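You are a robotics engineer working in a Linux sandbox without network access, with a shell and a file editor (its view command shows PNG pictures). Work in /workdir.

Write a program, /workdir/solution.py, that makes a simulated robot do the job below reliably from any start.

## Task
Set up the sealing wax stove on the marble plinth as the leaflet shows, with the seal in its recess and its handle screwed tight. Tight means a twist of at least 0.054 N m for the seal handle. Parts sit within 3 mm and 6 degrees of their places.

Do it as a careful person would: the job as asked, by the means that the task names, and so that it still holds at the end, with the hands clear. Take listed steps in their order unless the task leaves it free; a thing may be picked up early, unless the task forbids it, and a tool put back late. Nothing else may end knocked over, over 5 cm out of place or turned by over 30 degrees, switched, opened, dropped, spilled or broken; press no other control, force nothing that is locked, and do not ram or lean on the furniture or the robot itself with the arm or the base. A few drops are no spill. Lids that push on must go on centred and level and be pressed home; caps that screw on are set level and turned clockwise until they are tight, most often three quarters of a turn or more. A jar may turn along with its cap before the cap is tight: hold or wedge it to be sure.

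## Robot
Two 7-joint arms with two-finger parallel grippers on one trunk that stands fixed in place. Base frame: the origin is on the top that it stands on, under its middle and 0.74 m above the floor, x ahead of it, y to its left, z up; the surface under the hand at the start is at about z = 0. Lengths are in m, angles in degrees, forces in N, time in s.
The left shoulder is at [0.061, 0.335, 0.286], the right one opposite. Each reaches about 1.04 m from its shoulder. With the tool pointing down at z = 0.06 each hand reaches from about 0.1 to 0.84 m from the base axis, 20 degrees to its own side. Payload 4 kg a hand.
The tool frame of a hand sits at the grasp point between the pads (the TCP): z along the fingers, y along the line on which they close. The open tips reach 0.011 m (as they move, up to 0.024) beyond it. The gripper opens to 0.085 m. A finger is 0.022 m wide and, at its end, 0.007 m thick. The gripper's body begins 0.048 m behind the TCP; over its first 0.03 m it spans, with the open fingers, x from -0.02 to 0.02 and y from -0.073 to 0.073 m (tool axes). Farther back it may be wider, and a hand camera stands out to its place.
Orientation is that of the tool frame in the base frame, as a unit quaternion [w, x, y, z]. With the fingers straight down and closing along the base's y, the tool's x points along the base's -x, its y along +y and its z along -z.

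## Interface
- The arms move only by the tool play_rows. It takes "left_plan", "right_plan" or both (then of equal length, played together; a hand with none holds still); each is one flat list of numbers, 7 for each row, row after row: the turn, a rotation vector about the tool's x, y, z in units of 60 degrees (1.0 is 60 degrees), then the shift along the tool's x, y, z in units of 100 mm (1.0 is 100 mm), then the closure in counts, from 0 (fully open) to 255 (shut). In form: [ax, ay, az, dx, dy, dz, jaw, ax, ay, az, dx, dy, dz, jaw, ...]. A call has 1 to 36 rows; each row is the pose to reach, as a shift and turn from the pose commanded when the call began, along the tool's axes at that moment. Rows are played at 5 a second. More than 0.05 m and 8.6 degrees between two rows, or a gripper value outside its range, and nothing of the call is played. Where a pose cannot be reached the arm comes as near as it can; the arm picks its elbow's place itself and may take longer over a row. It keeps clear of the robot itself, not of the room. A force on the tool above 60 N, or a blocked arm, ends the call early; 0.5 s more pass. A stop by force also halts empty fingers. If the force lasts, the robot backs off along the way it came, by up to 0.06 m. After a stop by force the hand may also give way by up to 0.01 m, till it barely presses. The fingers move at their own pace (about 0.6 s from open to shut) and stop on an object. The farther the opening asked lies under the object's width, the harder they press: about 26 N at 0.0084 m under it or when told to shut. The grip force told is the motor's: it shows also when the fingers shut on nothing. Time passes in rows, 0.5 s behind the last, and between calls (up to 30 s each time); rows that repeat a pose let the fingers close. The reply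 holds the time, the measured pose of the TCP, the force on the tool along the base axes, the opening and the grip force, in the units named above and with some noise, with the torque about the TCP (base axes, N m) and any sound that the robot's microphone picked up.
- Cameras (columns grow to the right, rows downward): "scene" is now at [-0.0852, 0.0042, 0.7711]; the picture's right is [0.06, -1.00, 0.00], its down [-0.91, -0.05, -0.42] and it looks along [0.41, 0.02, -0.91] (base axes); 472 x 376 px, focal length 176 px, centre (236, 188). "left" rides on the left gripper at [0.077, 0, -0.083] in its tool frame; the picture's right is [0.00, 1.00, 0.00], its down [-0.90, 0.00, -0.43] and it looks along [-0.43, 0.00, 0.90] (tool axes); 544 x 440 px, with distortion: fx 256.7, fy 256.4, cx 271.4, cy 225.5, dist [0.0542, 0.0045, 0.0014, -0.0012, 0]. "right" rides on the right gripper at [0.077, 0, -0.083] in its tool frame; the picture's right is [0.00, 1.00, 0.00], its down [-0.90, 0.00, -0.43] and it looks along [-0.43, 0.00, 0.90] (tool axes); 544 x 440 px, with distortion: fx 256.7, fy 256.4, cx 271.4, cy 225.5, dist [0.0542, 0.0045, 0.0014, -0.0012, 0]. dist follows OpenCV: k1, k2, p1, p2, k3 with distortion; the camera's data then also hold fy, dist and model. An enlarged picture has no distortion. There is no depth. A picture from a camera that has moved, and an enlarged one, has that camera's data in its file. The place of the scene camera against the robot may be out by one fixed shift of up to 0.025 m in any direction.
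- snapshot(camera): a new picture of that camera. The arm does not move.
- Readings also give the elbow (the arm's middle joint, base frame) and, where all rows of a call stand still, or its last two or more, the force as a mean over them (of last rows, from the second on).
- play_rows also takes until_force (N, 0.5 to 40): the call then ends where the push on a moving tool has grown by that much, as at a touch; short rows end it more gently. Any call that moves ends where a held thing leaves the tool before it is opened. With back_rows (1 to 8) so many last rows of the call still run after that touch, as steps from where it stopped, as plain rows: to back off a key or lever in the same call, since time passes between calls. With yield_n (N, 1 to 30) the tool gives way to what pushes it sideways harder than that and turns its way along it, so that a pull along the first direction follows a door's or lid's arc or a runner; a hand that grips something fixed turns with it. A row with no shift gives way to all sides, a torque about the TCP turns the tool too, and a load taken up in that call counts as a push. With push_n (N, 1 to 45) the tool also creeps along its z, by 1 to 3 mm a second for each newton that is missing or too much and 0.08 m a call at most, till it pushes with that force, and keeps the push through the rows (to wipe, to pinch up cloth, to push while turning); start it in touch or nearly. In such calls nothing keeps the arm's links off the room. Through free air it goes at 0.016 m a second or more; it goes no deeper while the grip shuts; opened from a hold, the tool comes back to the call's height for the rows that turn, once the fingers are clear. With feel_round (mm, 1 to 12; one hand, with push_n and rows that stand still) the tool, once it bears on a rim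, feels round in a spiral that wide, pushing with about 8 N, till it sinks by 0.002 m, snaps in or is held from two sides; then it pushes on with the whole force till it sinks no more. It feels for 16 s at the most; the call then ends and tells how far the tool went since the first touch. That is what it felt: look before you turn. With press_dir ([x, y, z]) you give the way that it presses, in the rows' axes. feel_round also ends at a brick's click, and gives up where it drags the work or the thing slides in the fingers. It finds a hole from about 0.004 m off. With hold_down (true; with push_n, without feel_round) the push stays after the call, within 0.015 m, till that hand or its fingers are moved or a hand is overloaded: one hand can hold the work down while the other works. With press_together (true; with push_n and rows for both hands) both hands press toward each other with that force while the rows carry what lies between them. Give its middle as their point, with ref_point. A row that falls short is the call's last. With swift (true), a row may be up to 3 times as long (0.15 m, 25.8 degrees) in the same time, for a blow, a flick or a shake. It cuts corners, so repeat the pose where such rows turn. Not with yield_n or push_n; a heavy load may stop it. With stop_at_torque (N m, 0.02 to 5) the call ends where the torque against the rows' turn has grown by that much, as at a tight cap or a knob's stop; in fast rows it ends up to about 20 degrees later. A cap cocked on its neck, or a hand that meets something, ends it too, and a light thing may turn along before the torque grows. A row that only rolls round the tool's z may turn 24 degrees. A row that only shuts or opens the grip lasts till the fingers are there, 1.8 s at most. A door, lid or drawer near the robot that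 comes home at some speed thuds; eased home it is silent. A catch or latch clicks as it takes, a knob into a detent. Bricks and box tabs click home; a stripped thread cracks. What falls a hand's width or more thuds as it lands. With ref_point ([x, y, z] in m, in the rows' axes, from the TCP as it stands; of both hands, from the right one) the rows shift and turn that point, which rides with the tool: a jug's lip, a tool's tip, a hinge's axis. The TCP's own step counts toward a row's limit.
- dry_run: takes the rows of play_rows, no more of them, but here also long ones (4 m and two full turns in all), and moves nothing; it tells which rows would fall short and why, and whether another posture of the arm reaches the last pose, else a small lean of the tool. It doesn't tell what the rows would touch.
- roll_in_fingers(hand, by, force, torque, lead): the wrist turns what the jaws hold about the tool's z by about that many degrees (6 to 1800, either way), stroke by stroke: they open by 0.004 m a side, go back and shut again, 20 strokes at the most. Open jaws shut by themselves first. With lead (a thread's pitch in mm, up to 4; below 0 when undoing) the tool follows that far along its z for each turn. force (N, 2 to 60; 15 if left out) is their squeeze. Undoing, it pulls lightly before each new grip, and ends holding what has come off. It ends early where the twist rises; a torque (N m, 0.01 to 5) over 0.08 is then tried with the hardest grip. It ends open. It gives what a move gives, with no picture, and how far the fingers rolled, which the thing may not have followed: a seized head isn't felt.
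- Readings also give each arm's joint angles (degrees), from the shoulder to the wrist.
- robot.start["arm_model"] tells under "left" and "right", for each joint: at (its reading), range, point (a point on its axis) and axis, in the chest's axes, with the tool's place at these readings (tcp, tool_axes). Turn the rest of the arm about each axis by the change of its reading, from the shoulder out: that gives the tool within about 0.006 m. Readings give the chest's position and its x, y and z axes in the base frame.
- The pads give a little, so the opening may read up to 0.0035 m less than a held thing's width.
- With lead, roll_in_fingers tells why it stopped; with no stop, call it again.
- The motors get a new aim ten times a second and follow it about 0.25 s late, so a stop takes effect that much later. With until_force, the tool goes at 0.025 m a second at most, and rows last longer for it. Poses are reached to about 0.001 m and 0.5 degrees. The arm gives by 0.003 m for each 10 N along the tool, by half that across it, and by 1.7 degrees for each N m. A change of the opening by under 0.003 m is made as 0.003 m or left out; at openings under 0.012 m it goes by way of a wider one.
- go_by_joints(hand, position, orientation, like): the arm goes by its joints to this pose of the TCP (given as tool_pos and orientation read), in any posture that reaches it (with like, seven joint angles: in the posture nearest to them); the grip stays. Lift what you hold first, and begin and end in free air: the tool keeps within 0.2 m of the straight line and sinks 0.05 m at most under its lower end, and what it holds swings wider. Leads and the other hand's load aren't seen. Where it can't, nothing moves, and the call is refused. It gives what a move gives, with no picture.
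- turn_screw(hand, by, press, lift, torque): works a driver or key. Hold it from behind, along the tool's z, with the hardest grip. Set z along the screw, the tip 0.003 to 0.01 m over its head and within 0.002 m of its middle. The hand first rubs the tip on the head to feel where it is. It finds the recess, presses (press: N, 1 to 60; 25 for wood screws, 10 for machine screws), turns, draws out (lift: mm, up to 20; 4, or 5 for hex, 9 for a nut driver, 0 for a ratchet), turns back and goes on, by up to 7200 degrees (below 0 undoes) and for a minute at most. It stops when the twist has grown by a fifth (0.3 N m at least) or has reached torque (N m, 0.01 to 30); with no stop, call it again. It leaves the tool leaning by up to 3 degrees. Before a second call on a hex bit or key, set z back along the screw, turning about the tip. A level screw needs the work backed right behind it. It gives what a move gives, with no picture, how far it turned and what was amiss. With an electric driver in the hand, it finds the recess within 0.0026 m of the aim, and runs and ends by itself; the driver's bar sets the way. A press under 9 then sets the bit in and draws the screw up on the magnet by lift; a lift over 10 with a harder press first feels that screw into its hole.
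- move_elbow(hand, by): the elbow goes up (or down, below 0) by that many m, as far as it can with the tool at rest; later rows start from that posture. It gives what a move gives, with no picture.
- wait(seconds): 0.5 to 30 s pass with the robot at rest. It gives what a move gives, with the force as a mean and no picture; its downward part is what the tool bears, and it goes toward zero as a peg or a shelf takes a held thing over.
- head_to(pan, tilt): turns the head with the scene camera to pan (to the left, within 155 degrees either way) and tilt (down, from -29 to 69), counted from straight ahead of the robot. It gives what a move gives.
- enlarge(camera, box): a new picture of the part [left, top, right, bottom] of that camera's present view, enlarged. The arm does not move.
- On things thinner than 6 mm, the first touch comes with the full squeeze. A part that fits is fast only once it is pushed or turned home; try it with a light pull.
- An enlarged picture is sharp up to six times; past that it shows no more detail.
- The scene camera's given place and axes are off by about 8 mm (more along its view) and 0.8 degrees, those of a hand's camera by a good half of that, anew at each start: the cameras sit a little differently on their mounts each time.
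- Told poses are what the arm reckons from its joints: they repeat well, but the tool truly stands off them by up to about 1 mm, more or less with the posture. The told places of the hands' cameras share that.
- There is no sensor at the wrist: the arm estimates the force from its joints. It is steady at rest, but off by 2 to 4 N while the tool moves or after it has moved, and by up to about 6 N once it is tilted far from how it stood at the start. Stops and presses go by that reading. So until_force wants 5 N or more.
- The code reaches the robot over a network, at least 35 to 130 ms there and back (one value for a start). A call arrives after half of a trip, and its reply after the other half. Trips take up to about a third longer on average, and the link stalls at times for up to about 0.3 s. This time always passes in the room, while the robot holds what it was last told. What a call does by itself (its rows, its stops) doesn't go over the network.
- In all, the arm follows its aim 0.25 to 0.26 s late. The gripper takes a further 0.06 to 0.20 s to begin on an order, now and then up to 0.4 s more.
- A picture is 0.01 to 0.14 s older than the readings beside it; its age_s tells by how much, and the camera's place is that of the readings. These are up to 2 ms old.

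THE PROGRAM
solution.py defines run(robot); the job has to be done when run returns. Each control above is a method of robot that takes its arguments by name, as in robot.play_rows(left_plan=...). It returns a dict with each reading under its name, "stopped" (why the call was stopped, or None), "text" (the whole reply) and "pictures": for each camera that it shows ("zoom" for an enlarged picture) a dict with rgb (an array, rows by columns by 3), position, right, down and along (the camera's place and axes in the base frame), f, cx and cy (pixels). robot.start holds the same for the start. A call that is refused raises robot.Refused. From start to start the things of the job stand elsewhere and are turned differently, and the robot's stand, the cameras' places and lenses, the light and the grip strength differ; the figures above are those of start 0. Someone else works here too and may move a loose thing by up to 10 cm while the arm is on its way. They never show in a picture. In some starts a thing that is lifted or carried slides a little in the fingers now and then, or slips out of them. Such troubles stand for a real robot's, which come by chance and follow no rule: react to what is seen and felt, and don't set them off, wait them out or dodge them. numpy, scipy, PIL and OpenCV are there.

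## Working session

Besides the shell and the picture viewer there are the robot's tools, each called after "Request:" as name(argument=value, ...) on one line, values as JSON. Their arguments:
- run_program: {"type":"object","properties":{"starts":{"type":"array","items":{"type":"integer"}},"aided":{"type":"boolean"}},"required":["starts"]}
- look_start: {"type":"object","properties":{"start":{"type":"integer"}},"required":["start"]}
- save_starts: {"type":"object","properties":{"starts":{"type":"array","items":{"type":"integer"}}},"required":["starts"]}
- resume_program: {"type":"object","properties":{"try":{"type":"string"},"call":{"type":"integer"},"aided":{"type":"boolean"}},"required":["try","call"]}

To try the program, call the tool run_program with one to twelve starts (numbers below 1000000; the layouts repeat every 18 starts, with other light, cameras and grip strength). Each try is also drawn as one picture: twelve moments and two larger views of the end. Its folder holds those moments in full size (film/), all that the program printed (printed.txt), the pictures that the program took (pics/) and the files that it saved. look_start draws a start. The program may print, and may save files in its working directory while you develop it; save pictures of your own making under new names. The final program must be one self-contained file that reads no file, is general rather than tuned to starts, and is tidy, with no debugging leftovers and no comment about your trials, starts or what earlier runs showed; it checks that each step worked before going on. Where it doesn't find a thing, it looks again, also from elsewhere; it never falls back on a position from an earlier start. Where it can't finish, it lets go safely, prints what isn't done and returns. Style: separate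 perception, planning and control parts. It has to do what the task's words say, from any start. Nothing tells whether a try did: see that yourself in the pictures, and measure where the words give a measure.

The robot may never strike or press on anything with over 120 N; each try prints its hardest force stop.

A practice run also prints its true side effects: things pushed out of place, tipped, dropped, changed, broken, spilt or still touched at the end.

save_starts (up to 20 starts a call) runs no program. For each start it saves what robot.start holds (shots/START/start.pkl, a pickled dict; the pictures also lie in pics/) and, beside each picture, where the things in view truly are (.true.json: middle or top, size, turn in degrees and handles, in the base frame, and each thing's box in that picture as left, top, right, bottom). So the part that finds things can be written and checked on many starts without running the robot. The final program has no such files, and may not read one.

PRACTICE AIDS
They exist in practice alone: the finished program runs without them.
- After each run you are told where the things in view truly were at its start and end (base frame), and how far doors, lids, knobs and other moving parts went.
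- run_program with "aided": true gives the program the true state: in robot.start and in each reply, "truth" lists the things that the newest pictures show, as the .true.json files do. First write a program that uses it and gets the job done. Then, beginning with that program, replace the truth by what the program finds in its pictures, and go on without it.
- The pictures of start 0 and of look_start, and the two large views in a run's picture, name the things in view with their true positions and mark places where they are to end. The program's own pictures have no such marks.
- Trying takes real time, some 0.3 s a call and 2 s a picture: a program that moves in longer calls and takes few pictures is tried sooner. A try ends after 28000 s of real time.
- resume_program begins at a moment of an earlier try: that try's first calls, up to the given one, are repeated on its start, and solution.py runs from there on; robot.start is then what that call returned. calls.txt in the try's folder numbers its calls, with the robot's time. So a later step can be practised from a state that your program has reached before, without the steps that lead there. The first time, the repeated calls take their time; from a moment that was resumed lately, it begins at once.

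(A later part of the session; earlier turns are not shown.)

```bash
cd /workdir && sed -n 355,410p src/10_geometry.py && cat src/30_planning.py | head -330
```

```text
    order=0, mark=([WOOD], (0, 0, 52), 15), rests=(0, 84), leans=((74, 0), (96, 0)))

# The leaflet's steps: each part with its seat in the plinth's frame.
STEPS = [(TEA_LIGHT, at(RING_X, 0, 24))] + [(PILLAR, at(RING_X + x, y, 15)) for x, y in CORNERS]
STEPS += [(PLATE, at(RING_X, 0, 72)), (SPOON, at(RING_X, 0, 80)),
          (HEAD, at(RECESS_X, 0, 18)), (HANDLE, at(RECESS_X, 0, 41))]
SCREWED_HOME = at(RECESS_X, 0, 36)


def tip_reach(gap):
    """How far the finger tips stand beyond the tool's point; they swing forward as they close."""
    return (11 + np.sqrt(57 ** 2 - (gap / MM / 2 - 5) ** 2) - np.sqrt(57 ** 2 - 37.5 ** 2)) * MM


def pads(gap):
    half, tip = gap / MM / 2, tip_reach(gap) / MM
    return [Block(DARK, (22, 39, 7.5), at(0, side * (half + 3.75), tip - 19.5) @ turn(X, 90), 4) for side in (-1, 1)]


def fingers(gap):
    half, tip = gap / MM / 2, tip_reach(gap) / MM
    links = [(Block(DARK, (18, 9, 34), at(0, side * (half + 10), tip - 24)),
              Block(DARK, (36, 38, 20), at(0, side * (half + 14), tip - 51))) for side in (-1, 1)]
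    return pads(gap) + [link for pair in links for link in pair]


PALM = [Block(DARK, (38, 146, 58), at(0, 0, -77)), Round(DARK, [(-190, 42), (-106, 38)]),
        Round(DARK, [(-330, 48), (-190, 46)]), Block(DARK, (26, 34, 38), at(-44, 0, -104)),
        Block(DARK, (66, 40, 44), at(68, 0, -104)), Block(DARK, (50, 90, 32), at(56, 0, -158))]


@lru_cache(maxsize=None)
def hand(gap_mm):
    """The hand with its camera and wrist in the tool frame, for an opening in whole millimetres."""
    return Shape("hand", fingers(gap_mm * MM) + PALM)


@dataclass(eq=False)
class Thing:
    """A shape at a pose. views are the pictures in which it has been seen there."""
    shape: Shape
    pose: np.ndarray
    views: list = field(default_factory=list)

    @property
    def middle(self):
        return carry(self.pose, self.shape.middle)

    @property
    def bottom(self):
        return carry(self.pose, self.shape.skin)[:, 2].min()

    def distance(self, points):
        return self.shape.distance(carry(inverse(self.pose), points))


# ======================================================================================
# Planning: what the arms reach, how to hold a part, where to put it, and the way there
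# ======================================================================================

SHOULDERS = {"left": np.array([0.061, 0.335, 0.286]), "right": np.array([0.061, -0.335, 0.286])}
TABLE_HALVES = {"left": np.array([0.20, 0.16, 0.0]), "right": np.array([0.20, -0.21, 0.0])}
UPPER_ARM, FOREARM, WRIST_TO_TOOL = 0.421, 0.3144, 0.3095
FINGER_PLAY = 9  # mm that the jaws open wider than a part
STAND_OFF = at(0, 0, -70)  # where the hand waits before a grasp and after it
ROW_SHIFT, ROW_TURN = 0.04, 8.0
SWIVELS = (0, -25, 25, -50, 50)  # of the elbow from its highest place, about the line from shoulder to wrist
LINK_RADIUS, LONGEST_HOP = 0.048, 75
# What a travelling hand keeps clear of everything. A loaded one goes lower, so that a fall is short.
ROOM, CARRYING_ROOM, LEAST_ROOM = 20 * MM, 10 * MM, 3 * MM
LIFTS = np.r_[0:100:8, 100:300:20] * MM
BLOCKED = 1e4  # what a way without room costs
BULGES = (0, 0.05, -0.05, 0.11, -0.11, 0.18, -0.18)  # by which a way may swing out sideways

MAST = Shape("mast", [Round(DARK, [(0, 51), (60, 51), (70, 45), (800, 45)]), Block(DARK, (300, 200, 800), at(-130, 0, 400))])
TRUNK = Shape("trunk", MAST.solids + [Round(WHITE, [(0, 46), (340, 46)], shift(shoulder * [1, 1, 0]))
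                                      for shoulder in SHOULDERS.values()])

# The pads close on point, where the part is width wide; their tips reach one of bites beyond it
# and one of offsets to the side (all mm). They close across its z, unless it is held lengthwise.
Hold = namedtuple("Hold", "point width bites offsets cost lengthwise", defaults=[(0,), 0, False])
# The part sinks by depth into its seat and is pressed on by up to press (both mm), with the tool
# leaning by lean at most. Between two grasps it can be set down on the board at any of tilts, each at its cost.
Handling = namedtuple("Handling", "holds depth press lean tilts")
HANDLING = {
    TEA_LIGHT: Handling([Hold((0, 0, 8), 38, (6, 1, -1), (0, 5, -5)), Hold((0, 0, 8), 16, (4, -6), (0,), 4, True)],
                        5, 3, 15, {0: 0, 15: 2, 90: 11, 180: 25}),
    PILLAR: Handling([Hold((0, 0, z), 12, (10, 4, 1), cost=cost) for z, cost in ((45, 0), (21, 0.2), (55, 1), (11, 1))]
                     + [Hold((0, 0, z), 6, (4, 1), cost=4) for z in (-2, 68)] + [Hold((0, 0, 33), 66, (4, 2), (0, 7, -7), 5, True)],
                     9, 3, 62, {90: 0, 0: 15}),
    PLATE: Handling([Hold((0, 0, 4), 58, (7, 2), (0, 12, -12))], 9, 3, 15, {0: 0}),
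    SPOON: Handling([Hold((x, 0, 8.7), 12, (6, 3.5), (0, 7, -7), cost) for x, cost in ((-58, 0), (-68, 0.4), (-78, 1))],
                    9, -1.5, 25, {0: 0, 45: 4, 70: 6, 169: 20}),
    HEAD: Handling([Hold((0, 0, 7), 24, (5, 2, -1), (0, 4, -4))], 6, 3, 15, {0: 0, 15: 2, 30: 4, 90: 11, 125: 16}),
    HANDLE: Handling([Hold((0, 0, 57), 29, (10, 6), (0, 5, -5)), Hold((0, 0, 7), 19, (6, 4), (0, 5, -5), 2)],
                     4, 3, 3, {0: 0, 84: 10}),
}

Posture = namedtuple("Posture", "joints cost")
Stance = namedtuple("Stance", "points axes tool")  # where the joints and the tool are
Grip = namedtuple("Grip", "pose width")  # the tool's pose in the part's frame, and the part's width in mm
Transfer = namedtuple("Transfer", "side grip goal")


def lean_of(tools):
    return angle_between(tools[..., :3, 2], -Z)


def raised(pose, height):
    return shift(height * Z) @ pose


def angle_about(axis, a, b):
    return np.degrees(np.arctan2((np.cross(a, b) * axis).sum(-1), (a * b).sum(-1)))


def posture(side, tools, swivel):
    """Rough joint angles for these tool poses, and a cost that grows towards the arm's limits, to infinity."""
    pointing, shoulder = tools[..., :3, 2], SHOULDERS[side]
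    to_wrist = tools[..., :3, 3] - WRIST_TO_TOOL * pointing - shoulder
    stretch, along = length(to_wrist)[..., None], unit(to_wrist)
    hinge = unit(np.cross(Z, along))
    outward = np.cos(np.radians(swivel)) * np.cross(along, hinge) + np.sin(np.radians(swivel)) * hinge
    cosine = np.clip((UPPER_ARM ** 2 - FOREARM ** 2 + stretch ** 2) / (2 * stretch * UPPER_ARM), -1, 1)
    upper = cosine * along + np.sqrt(1 - cosine ** 2) * outward
    fore = unit(to_wrist - UPPER_ARM * upper)
    elbow_axis, wrist_axis = np.cross(outward, along), unit(np.cross(fore, pointing))
    shoulder_axis = unit(np.cross(Z, upper))
    shoulder_axis *= np.where((shoulder_axis * elbow_axis).sum(-1) < 0, -1, 1)[..., None]
    sense = np.sign(shoulder[1])
    joints = [sense * angle_about(Z, shoulder_axis, Y), angle_about(shoulder_axis, Z, upper),
              sense * angle_about(upper, shoulder_axis, elbow_axis), angle_between(upper, fore),
              sense * angle_about(fore, elbow_axis, wrist_axis), angle_between(fore, pointing),
              sense * angle_about(pointing, wrist_axis, -tools[..., :3, 1])]
    elbow = shoulder + UPPER_ARM * upper
    from_mast = MAST.distance(np.array([elbow - 0.12 * upper, elbow, elbow + 0.15 * fore, elbow + 0.3 * fore])).min(0)
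    cost = (lean_of(tools) / 40) ** 2 + (swivel / 60) ** 2
    for value, easy, limit in ((abs(joints[0]), 110, 168), (joints[1], 10, -15), (abs(joints[2]), 45, 120),
                               (joints[3], 135, 143), (joints[3], 84, 36), (abs(joints[4]), 60, 160),
                               (joints[5], 90, 112), (joints[5], 35, 12), (abs(joints[6]), 105, 168),
                               (from_mast, 0.12, 0.07)):
        share = np.maximum((value - easy) / (limit - easy), 0)
        cost += np.where(share > 1, np.inf, 2 * share ** 2)
    return Posture(np.stack(joints, -1), cost)


def easiest(side, tools, *nearby):
    """The posture for each tool pose whose swivel does best for it and the nearby poses together."""
    postures = [[posture(side, poses, swivel) for poses in (tools, *nearby)] for swivel in SWIVELS]
    joints = np.array([row[0].joints for row in postures])
    costs = np.array([[each.cost for each in row] for row in postures]).mean(1)
    return Posture(np.take_along_axis(joints, costs.argmin(0)[None, ..., None], 0)[0], costs.min(0))


def journey(before, after):
    """A rough cost of moving an arm between two sets of joint angles."""
    return abs(after - before).max(-1) / 200


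class Chain:
    """An arm's joints, as the robot describes them."""

    def __init__(self, model, chest):
        self.angles, self.limits = np.array(model["at"]), np.array(model["range"])
        self.points, self.axes = np.add(model["point"], chest), unit(np.array(model["axis"]))
        self.tool = shift(np.add(model["tcp"], chest)) @ turn(rotation_vector(np.transpose(model["tool_axes"])))

    def stance(self, joints):
        pose, points, axes = np.eye(4), [], []
        for point, axis, change in zip(self.points, self.axes, joints - self.angles):
            points.append(carry(pose, point))
            axes.append(pose[:3, :3] @ axis)
            pose = pose @ turn_about(point, axis, change)
        return Stance(np.array(points), np.array(axes), pose @ self.tool)

    def solve(self, target, joints):
        """The joint angles near these that bring the tool to the target; None if there are none."""
        for _ in range(12):
            points, axes, tool = self.stance(joints)
            error = np.r_[(target - tool)[:3, 3], 0.3 * np.radians(rotation_vector(target @ inverse(tool)))]
            if length(error) < 0.02 * MM:
                return joints if (abs(joints - self.limits.mean(1)) < np.ptp(self.limits, axis=1) / 2).all() else None
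            slopes = np.c_[np.cross(axes, tool[:3, 3] - points), 0.3 * axes]
            joints = joints + np.degrees(slopes @ np.linalg.solve(slopes.T @ slopes + 1e-4 * np.eye(6), error))
        return None

    def spine(self, joints):
        """Points along the middle of the upper arm and the forearm."""
        shoulder, elbow, wrist = self.stance(joints).points[[1, 3, 5]]
        return np.vstack([np.linspace(shoulder, elbow, 9)[3:], np.linspace(elbow, wrist, 7)[1:]])

    def links(self, joints):
        """The upper arm and the forearm, as things in another arm's way."""
        corners = self.stance(joints).points[[1, 3, 5]]
        for start, end in zip(corners, corners[1:]):
            radius, reach = LINK_RADIUS / MM, length(end - start) / MM
            link = Shape("link", [Round(WHITE, [(-radius, radius), (reach + radius, radius)])])
            yield Thing(link, shift(start) @ turn(*aligning(Z, end - start)))


def hand_points(tool, gap_mm):
    """Points on the hand, and the margin that each wants: the farther from the tips, the more."""
    skin = hand(gap_mm).skin
    return carry(tool, skin), 0.06 * (skin[:, 2].max() - skin[:, 2])


def obstacles(scene, *left_out):
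    fixed = [scene.board, scene.leaflet] if scene.board else []
    return [Thing(TRUNK, np.eye(4))] + fixed + scene.others(*left_out)


def clearance(things, points, margins=0.0, enough=ROOM):
    """How far each set of points stays from the table and the things, beyond the margins; enough at most."""
    margins, flat = np.broadcast_to(margins, points.shape[:-1]), points.reshape(-1, 3)
    gaps, reach = np.minimum(points[..., 2] - margins, enough), enough + margins.max()
    least, most = flat.min(0), flat.max(0)
    for thing in things:
        corners = carry(thing.pose, thing.shape.corners)
        low, high = corners.min(0) - reach, corners.max(0) + reach
        if (low < most).all() and (least < high).all():
            near = ((low < points) & (points < high)).all(-1)
            gaps[near] = np.minimum(gaps[near], thing.distance(points[near]) - margins[near])
    return gaps.min(-1)


def crowding(things, tool, width):
    """The cost of coming to this pose and closing the hand there: infinite where it would run into something."""
    least = np.inf
    for pose, gap_mm in ((tool, width + FINGER_PLAY), (tool, width), (tool @ STAND_OFF, width + FINGER_PLAY)):
        least = min(least, clearance(things, *hand_points(pose, gap_mm)))
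        if least < -1.5 * MM:
            return np.inf
    return 2 * np.exp((0.5 - least / MM) / 1.5)


def hand_frames(thing, hold):
    """The ways to turn a hand for the hold, in the thing's frame: the jaws about level, the fingers pointing down."""
    order, up = thing.shape.order, thing.pose[2, :3]
    first = unit(np.cross(up, Z)) if order == 0 and abs(up[2]) < 0.95 else Y
    across = [carry(turn(Z, spin), first) for spin in range(0, 360, {0: 15, 1: 180, 4: 90}[order])]
    for closing in (Z, -Z) if hold.lengthwise else across:
        if abs(closing @ up) < 0.5:
            down, frame = unit(closing * (closing @ up) - up), at(*hold.point)
            frame[:3, :3] = np.c_[np.cross(closing, down), closing, down]
            yield frame


def grasps(thing):
    """The grips in which the thing can be taken from above, and their costs."""
    grips, costs = [], []
    for hold in HANDLING[thing.shape].holds:
        frames = np.reshape(list(hand_frames(thing, hold)), (-1, 4, 4))
        for lean, bite, offset in product(range(-60, 61, 10), hold.bites, hold.offsets):
            approach = turn(Y, lean) @ at(offset, 0, bite - tip_reach(hold.width * MM) / MM)
            grips += [Grip(pose, hold.width) for pose in frames @ approach]
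            costs += [hold.cost + 0.08 * (hold.bites[0] - bite) + 0.05 * abs(offset)] * len(frames)
    behind_fingers = [max(0, -carry(inverse(grip.pose), thing.shape.middle)[0]) for grip in grips]
    return grips, np.array(costs) + 40 * np.array(behind_fingers)


@dataclass
class Goals:
    """Poses to bring a part to, their costs, and how far the tool may lean there."""
    poses: np.ndarray
    costs: np.ndarray
    lean: float = 70.0


def seat_goals(shape, seat):
    poses = np.array([seat @ turn(Z, spin) for spin in range(0, 360, 360 // shape.order if shape.order else 15)])
    poses = np.vstack([poses, poses @ shape.end_for_end]) if shape.reversible else poses
    return Goals(poses, np.zeros(len(poses)), HANDLING[shape].lean)


def open_places(scene, thing, count=5):
    """Places on the board with room all round for the hand, near the thing and the plinth."""
    grid = product(span(-0.10, 0.06, 0.02), span(-0.36, 0.36, 0.02), [BOARD_TOP + 8 * MM])
    places = carry(scene.board.pose, np.array(list(grid)))
    others = scene.others(thing)
    room = np.min([other.distance(places) for other in others], 0) - thing.shape.radius
    tools = np.array([shift(place + 0.06 * Z) @ turn(X, 180) for place in places])
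    costs = np.minimum(*(easiest(side, tools).cost for side in SHOULDERS)) + np.exp((0.04 - room) / 0.012)
    for anchor in [thing] + [other for other in others if other.shape is PLINTH]:
        costs += 2 * length(places - anchor.middle)
    chosen = []
    for k in np.argsort(costs):
        if len(chosen) < count and room[k] > 0.012 and all(length(places[k] - place) > 0.07 for place, _ in chosen):
            chosen.append((places[k], costs[k]))
    return chosen


def regrasp_strain(pose):
    """How hard it is to come at a lying thing from between above and its top, so as to set it upright."""
    axis, tilt = aligning(Z, pose[:3, 2])
    slanted = shift(pose[:3, 3]) @ turn(axis, min(tilt / 2, 48))
    tools = np.array([slanted @ turn(Z, heading(pose[:3, 2]) + yaw) @ turn(X, 180) for yaw in (0, 180)])
    return min(6, *(easiest(side, tools).cost.min() for side in SHOULDERS))


def staging_goals(scene, thing):
    """Poses on the open board in which the thing can wait for another grasp; the more upright the better."""
    axis, tilt = aligning(Z, thing.pose[:3, 2])
    poses, costs = [], []
    for (place, cost), (new_tilt, price) in product(open_places(scene, thing), HANDLING[thing.shape].tilts.items()):
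        if new_tilt < tilt + 14 or thing.shape.reversible:
            rest = Thing(thing.shape, turn(axis, new_tilt - tilt) @ thing.pose)
            rest.pose = shift([*-rest.middle[:2], BOARD_TOP - rest.bottom]) @ rest.pose
            for yaw in range(0, 360, 30):
                poses.append(shift(place * [1, 1, 0]) @ turn(Z, yaw) @ rest.pose)
                costs.append(cost + price + (regrasp_strain(poses[-1]) if new_tilt > 45 else 0))
    return Goals(np.reshape(poses, (-1, 4, 4)), np.array(costs))


@lru_cache(maxsize=None)
def hand_corners(gap_mm):
    skin = hand(gap_mm).skin
    return skin[ConvexHull(skin).vertices].astype(np.float32)


def transfers(scene, thing, goals, arms, held=None):
    """Ways to bring the thing to one of the goals, the best first.

    arms maps each side that may do it to its joint angles; held is the grip if it has the thing already.
    """
    things, known = obstacles(scene, thing), {}
    grips, grip_costs = ([held], 0) if held else grasps(thing)
    if not grips or not len(goals.poses):
        return

    def crowded(tool, width):
        key = (width, *np.round(tool[:3] * [50, 50, 50, 2000]).ravel())
        if key not in known:
            known[key] = crowding(things, tool, width)
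        return known[key]

    poses = np.array([grip.pose for grip in grips])
    picks, puts = thing.pose @ poses, goals.poses[:, None] @ poses
    possible, widths = lean_of(puts) <= goals.lean, np.array([grip.width for grip in grips])
    for width in set(widths.tolist()):
        tools = puts[chosen := possible & (widths == width)]
        lowest = (tools[:, 2, :3].astype(np.float32) @ hand_corners(width).T).min(1) + tools[:, 2, 3]
        possible[chosen] = lowest > BOARD_TOP
    possible = np.nonzero(possible)
    costs = np.full((len(arms), *puts.shape[:2]), np.inf)
    for k, (side, joints) in enumerate(arms.items()):
        pick, put = (easiest(side, tools, tools @ STAND_OFF) for tools in (picks, puts[possible]))
        costs[k][possible] = put.cost + journey(pick.joints[possible[1]], put.joints)
        costs[k] += goals.costs[:, None] + grip_costs
        if not held:
            costs[k] += pick.cost + 2 * journey(joints, pick.joints)
    pick_checked, put_checked = np.full(len(grips), bool(held)), np.zeros(puts.shape[:2], bool)
    while len(known) < 2000:
        arm, goal, grasp = np.unravel_index(costs.argmin(), costs.shape)
        width = grips[grasp].width
        if np.isinf(costs[arm, goal, grasp]):
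            return
        if not pick_checked[grasp]:
            fits = thing.distance(hand_points(picks[grasp], width + FINGER_PLAY)[0]).min() > 2 * MM
            costs[:, :, grasp] += crowded(picks[grasp], width) if fits else np.inf
            pick_checked[grasp] = True
        elif not put_checked[goal, grasp]:
            costs[:, goal, grasp] += crowded(puts[goal, grasp], width)
            put_checked[goal, grasp] = True
        else:
            yield Transfer(list(arms)[arm], grips[grasp], goals.poses[goal])
            alike = effort(puts[goal, grasp], puts) if held else effort(picks[grasp], picks)
            costs[arm] = np.where(alike < 0.05, np.inf, costs[arm])


def effort(a, b):
    """A rough cost of moving the tool between two poses."""
    cosine = ((a[..., :3, :3] * b[..., :3, :3]).sum((-1, -2)) - 1) / 2
    return np.arccos(np.clip(cosine, -1, 1)) / 6 + length(a[..., :3, 3] - b[..., :3, 3])


def apart(a, b):
    """The distance and the angle between two poses."""
    return length(a[:3, 3] - b[:3, 3]), length(rotation_vector(inverse(a) @ b))


def line(start, end, step=ROW_SHIFT):
    """The poses of a straight move, one for each row."""
    distance, angle = apart(start, end)
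    turning = rotation_vector(inverse(start) @ end)
```

```bash
cd /workdir && sed -n 331,480p src/30_planning.py && cat src/40_control.py
```

```text
    count = max(1, int(np.ceil(max(distance / step, angle / ROW_TURN))))
    return [shift((end - start)[:3, 3] * share) @ start @ turn(turning, share)
            for share in np.arange(1, count + 1) / count]


class Router:
    """Finds ways for one arm, with its hand and its load, among the things."""

    def __init__(self, chain, things, gap_mm, load=None):
        """load: the points of what the hand holds, in the tool's frame."""
        self.chain, self.things, self.loaded = chain, things, load is not None
        self.room = CARRYING_ROOM if self.loaded else ROOM
        self.points, self.margins = (column[::3] for column in hand_points(np.eye(4), gap_mm))
        if self.loaded:
            self.points, self.margins = np.vstack([self.points, load]), np.r_[self.margins, np.zeros(len(load))]

    def tools(self, joints):
        return np.array([self.chain.stance(each).tool for each in joints])

    def gaps(self, tools):
        points = self.points @ tools[:, :3, :3].transpose(0, 2, 1) + tools[:, None, :3, 3]
        return clearance(self.things, points, self.margins, self.room)

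    def route(self, here, end, headroom):
        """The joint angles to go by from here to end, or None if there is no clear way."""
        here = np.clip(here, *(self.chain.limits + [3, -3]).T)
        stations = np.linspace(here, end, 3 + int(length((end - here) * [1, 1, 1, 1, 0.6, 0.6, 0.25]) / 2.5))
        direct, ways = self.tools(stations), []
        for bulge in BULGES:
            tools, first, last = self.bent(direct, bulge)
            if cells := self.course(self.cramp(tools, direct), first, last, headroom):
                stops, levels = np.transpose(cells)
                tools = tools[stops]
                tools[:, 2, 3] += LIFTS[levels]
                lack = self.room - self.gaps(tools)
                cost = tools[:, 2, 3].mean() + 0.15 * abs(bulge) + 3 * lack.max() + 10 * lack.mean()
                ways.append((cost, tools, stations[stops]))
                if not self.loaded and lack.max() < self.room / 2:
                    break
        for _, tools, near in sorted(ways, key=lambda way: way[0]):
            path = [self.chain.solve(tool, joints) for tool, joints in zip(tools, near)]
            if all(joints is not None for joints in path) and self.links_clear(path):
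                return self.hops(np.array(path))
        return None

    def bent(self, direct, bulge):
        """The poses swung out sideways, and with a load lowered to the lower end; the levels of the two ends."""
        tools, ends = direct.copy(), direct[[0, -1], :3, 3]
        sideways = unit(np.cross(Z, ends[1] - ends[0]))
        tools[:, :3, 3] += np.outer(np.sin(np.linspace(0, np.pi, len(tools))), bulge * sideways)
        if not self.loaded:
            return tools, 0, 0
        levels = abs(LIFTS[:, None] - ends[:, 2] + ends[:, 2].min()).argmin(0)
        tools[:, 2, 3] = np.linspace(*(ends[:, 2] - LIFTS[levels]), len(tools))
        return tools, *levels

    def cramp(self, tools, direct):
        """What the lack of room costs for each pose at each level of LIFTS."""
        first, last = self.gaps(direct[[0, -1]])
        gain = (0.7 * np.arange(len(tools)) - 1) * MM  # a way from a cramped end may take a while to get clear
        least = np.minimum(LEAST_ROOM, np.minimum(first + gain, last + gain[::-1]))
        gaps = np.array([self.gaps(raised(tools, lift)) for lift in LIFTS])
        return np.where(gaps > least, 12 * (self.room - gaps), BLOCKED).T

    @staticmethod
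    def course(cramp, first, last, headroom):
        """The cheapest course from the first level to the last, as (pose, level) cells; none if it is blocked.

        It rises before it moves on and sinks after, and only where both poses have room for that.
        """
        stops = [0, *range(len(cramp)), len(cramp) - 1]
        totals, origins = np.where(np.arange(len(LIFTS)) == first, 0, BLOCKED), []
        for a, b in zip(stops, stops[1:]):
            passage = np.cumsum(np.maximum(cramp[a], cramp[b]) + 0.002)
            options = totals[:, None] + abs(passage[:, None] - passage)
            origins.append(options.argmin(0))
            totals = options.min(0) + cramp[b] + abs(LIFTS - headroom)
        cells, level = [], last
        for a, b, origin in reversed(list(zip(stops, stops[1:], origins))):
            before = origin[level]
            cells += [(b, level)] + [(a, k) for k in range(level, before, -1)] + [(b, k) for k in range(level, before + 1)]
            level = before
        return list(dict.fromkeys([(0, first)] + cells[::-1])) if totals[last] < BLOCKED else []

    def links_clear(self, path):
        spines = np.array([self.chain.spine(joints) for joints in path])
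        gaps = clearance(self.things, spines, LINK_RADIUS)
        return gaps.min() > min(2 * LEAST_ROOM, gaps[0] - MM, gaps[-1] - MM)

    def hops(self, path):
        """A few of the path's joint angles, between which the arm may go straight without losing room or height."""
        if len(path) < 3:
            return [path[-1]]
        planned, straight = self.tools(path), self.tools(np.linspace(path[0], path[-1], len(path)))
        astray = (straight - planned)[:, :3, 3]
        too_high = self.loaded and astray[:, 2].max() > 15 * MM
        too_near = (self.gaps(straight) < self.gaps(planned) - 2 * MM).any()
        if not too_high and not too_near and abs(path[-1] - path[0])[:6].max() < LONGEST_HOP:
            return [path[-1]]
        split = 1 + length(astray[1:-1]).argmax() if too_high or too_near else len(path) // 2
        return self.hops(path[:split + 1]) + self.hops(path[split:])


def end_postures(chain, side, here, target, then):
    """Joint angles at the target, the best first, from which the poses in then are in reach as well."""
    options = [posture(side, np.array([target, *then]), swivel) for swivel in SWIVELS]
    for cost, joints in sorted(((cost.mean() + journey(here, joints[0]), joints[0]) for joints, cost in options),
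                               key=lambda option: option[0]):
        if np.isfinite(cost) and (joints := chain.solve(target, joints)) is not None:
            yield joints


def vantage(point, height, yaw=0.0, lean=0.0):
    """The tool pose that puts the camera so high, looking at point from the side given by yaw."""
    tool = turn(Z, yaw) @ turn(Y, lean) @ turn(X, 180)
    camera = tool @ CAMERA_MOUNT
    eye = point + camera[:3, 2] * (height - point[2]) / camera[2, 2]
    return shift(eye - camera[:3, 3]) @ tool


def vantages(sides, point, height, yaws, leans):
    """For each yaw that can be had, the arm and the tool pose that look at point most easily.

    sides is called for the arms to choose from, the handier one first.
    """
    for yaw in yaws:
        order = sides()
        side, tool = min(((side, vantage(point, height, yaw, lean)) for side, lean in product(order, leans)),
                         key=lambda option: easiest(*option).cost + 1.5 * order.index(option[0]))
        if np.isfinite(easiest(side, tool).cost):
            yield side, tool


def lookouts(sides, point):
    """Where to search the table from: over the point first, then over each quarter, from one side after another."""
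    quarters = [*TABLE_HALVES.values(), np.array([0.20, 0.55, 0]), np.array([0.20, -0.58, 0])]
    aims = [point * [1, 1, 0]] + sorted(quarters, key=lambda aim: length(aim - point))
    for yaw, aim in product((0, 90, -90, 180), aims):
        yield from vantages(sides, aim, 0.40, [yaw], (-12, 7))


def parking(side, joints):
    """Where an arm waits at its side of the table, turned so that it gets there soon."""
    place = shift([0.30, 0.58 * np.sign(SHOULDERS[side][1]), 0.22])
    tools = np.array([place @ turn(Z, yaw) @ turn(X, 180) for yaw in range(0, 360, 30)])
    postures = easiest(side, tools)
    return tools[(postures.cost + journey(joints, postures.joints)).argmin()]


# ======================================================================================
# Control: moving the arms, holding things, and taking pictures
# ======================================================================================

WIDE_OPEN = 85  # mm
TOUCH = 8  # N
WIDE_BOX, FINGER_BOX = [50, 0, 494, 359], [121, 196, 421, 439]


class Trouble(Exception):
    """A step has gone wrong, and may be tried again."""


class Balked(Trouble):
    """The robot wouldn't take a call, or the arm didn't get where it was sent."""


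class Dropped(Trouble):
    """What a hand held is no longer in it."""


class Shifted(Trouble):
    """What a hand holds has slid so far that the fingers have it by another part."""


class Hopeless(Trouble):
    """Trying again won't help."""


class Arm:
    """One arm with its hand and camera. It shares the latest readings with the other arm."""

    def __init__(self, robot, side, readings):
        self.robot, self.side, self.readings = robot, side, readings
        self.chain = Chain(readings["arm_model"][side], readings["chest position"])
        self.camera = Camera(CAMERA_MOUNT)
        self.opening = WIDE_OPEN  # what the jaws are told, in mm
        self.load, self.grip = None, None
        self.at_rest = True

    def reading(self, name):
        return self.readings[f"{self.side}_{name}"]

    @property
    def pose(self):
        w, *vector = self.reading("orientation")
        return shift(self.reading("tool_pos")) @ turn(Rotation.from_quat([*vector, w]).as_rotvec(degrees=True))

    @property
    def joints(self):
        return np.array(self.reading("joint angles"))

    @property
    def gap(self):
        return self.reading("finger_gap")

    def call(self, control, **arguments):
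        try:
            reply = getattr(self.robot, control)(**arguments)
        except self.robot.Refused as refusal:
            raise Balked(f"{control} was refused: {refusal}") from refusal
        self.readings.update(reply)
        return reply

    def act(self, control, **arguments):
        """Makes a call that moves the arm, keeps track of its load, and tells why it was stopped, if it was."""
        stopped = self.call(control, **arguments)["stopped"]
        self.at_rest = False
        if self.load:
            self.load.pose = self.pose @ inverse(self.grip.pose)
            if not self.holds(self.grip.width):
                self.call("wait", seconds=1.0)
                if self.gap > 2 * MM:
                    self.grip = self.grip._replace(width=round(self.gap / MM))
                    raise Shifted("it has slid in the fingers")
                self.load = None
                raise Dropped("it has slipped out of the fingers")
        return stopped

    def holds(self, width):
        return -4.5 < self.gap / MM - width < 2.5

    def rows(self, poses):
        """The poses as the plan of a call that begins now."""
        into, rows, turning = inverse(self.pose), [], np.zeros(3)
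        for pose in poses:
            short = rotation_vector(into @ pose)
            turning = min((short, short - 360 * unit(short)), key=lambda way: length(way - turning))
            rows += [*turning / 60, *(into @ pose)[:3, 3] / 0.1, 255 * (1 - self.opening / 85.5)]
        return {f"{self.side}_plan": [float(value) for value in rows]}

    def follow(self, poses, **options):
        for first in range(0, len(poses), 36):
            if stopped := self.act("play_rows", **self.rows(poses[first:first + 36]), **options):
                return stopped
        return None

    def check_arrival(self, target, stopped):
        distance, angle = apart(self.pose, target)
        if stopped or distance > 6 * MM or angle > 4:
            raise Balked(f"the {self.side} hand fell short of its aim ({stopped})")

    def move_to(self, target):
        self.check_arrival(target, self.follow(line(self.pose, target)))

    def move_joints(self, joints):
        target = self.chain.stance(joints).tool
        orientation = np.roll(Rotation.from_matrix(target[:3, :3]).as_quat(), 1)
        self.check_arrival(target, self.act("go_by_joints", hand=self.side, position=target[:3, 3].tolist(),
                                            orientation=orientation.tolist(), like=joints.tolist()))

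    def creep(self, via, target, step, tolerance):
        """Goes by way of via to the target, but stops at a touch. Tells whether it came within tolerance."""
        poses = line(self.pose, via) + [via] + line(via, target, step)
        for _ in range(2):
            self.follow(poses, until_force=TOUCH)
            if apart(self.pose, target)[0] < tolerance:
                return True
            poses = line(self.pose, target, 2 * MM)
        return False

    def feel_way_in(self):
        """Feels round for the opening on whose rim the load bears, and pushes it down into it."""
        down = [float(value) for value in -self.pose[2, :3]]
        self.act("play_rows", **self.rows([self.pose] * 3), push_n=11, feel_round=4, press_dir=down)

    def roll_till_tight(self, pitch, torque):
        """Screws what is between the fingers down its thread; tells whether the twist rose to the torque."""
        for _ in range(3):
            if stopped := self.act("roll_in_fingers", hand=self.side, by=1800, lead=pitch, force=15, torque=torque):
                return "twist" in stopped
        return False

    def set_jaws(self, opening):
        self.opening = opening
        self.act("play_rows", **self.rows([self.pose] * 2))
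        self.at_rest = True

    def picture(self, box):
        if not self.at_rest:
            self.set_jaws(self.opening)
        return self.call("enlarge", camera=self.side, box=[float(value) for value in box])["pictures"]["zoom"]

    def view(self, box):
        picture = self.picture(box)
        return View(picture, self.camera, self.pose, self.gap)

    def look(self, point, radius):
        """An enlarged view of a ball about point; a wide one if that is out of sight."""
        return self.view(self.camera.box(self.pose, point, radius) or WIDE_BOX)


class Arms:
    """Both arms in the scene. While one works, the other waits at its side of the table."""

    def __init__(self, robot, scene):
        readings = dict(robot.start)
        self.scene, self.by_side = scene, {side: Arm(robot, side, readings) for side in SHOULDERS}
        self.working = "right"

    def __iter__(self):
        return iter(self.by_side.values())

    def other(self, arm):
        return next(other for other in self if other is not arm)

    def free_sides(self):
        """The sides whose hands are empty, the one at work first."""
        return sorted((arm.side for arm in self if not arm.load), key=lambda side: side != self.working)

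    def router(self, arm, opening):
        other = self.other(arm)
        things = obstacles(self.scene, arm.load) + [Thing(hand(round(other.gap / MM)), other.pose)]
        things += other.chain.links(other.joints)
        if arm.load:
            return Router(arm.chain, things, arm.grip.width, carry(inverse(arm.grip.pose), arm.load.shape.skin[::3]))
        return Router(arm.chain, things, min(arm.opening, opening))

    def travel(self, arm, target, opening=None, then=()):
        """Takes a hand to the target, if there is a clear way and the poses in then are in reach from there."""
        opening = arm.opening if opening is None else opening
        router = self.router(arm, opening)
        for headroom in (0, 0.06):
            ends = end_postures(arm.chain, arm.side, arm.joints, target, then)
            way = next(filter(None, (router.route(arm.joints, end, headroom) for end in ends)), None)
            if way is None:
                break
            if opening < arm.opening:
                arm.set_jaws(opening)
            with suppress(Balked):
                for joints in way:
                    arm.move_joints(joints)
                arm.opening = opening
                return True
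        return False

    def park(self, arm):
        target = parking(arm.side, arm.joints)
        if apart(arm.pose, target)[0] > 0.03 and not self.travel(arm, target):
            raise Trouble(f"the {arm.side} arm finds no way to its side")

    def take_turn(self, side):
        arm, self.working = self.by_side[side], side
        self.park(self.other(arm))
        return arm
```

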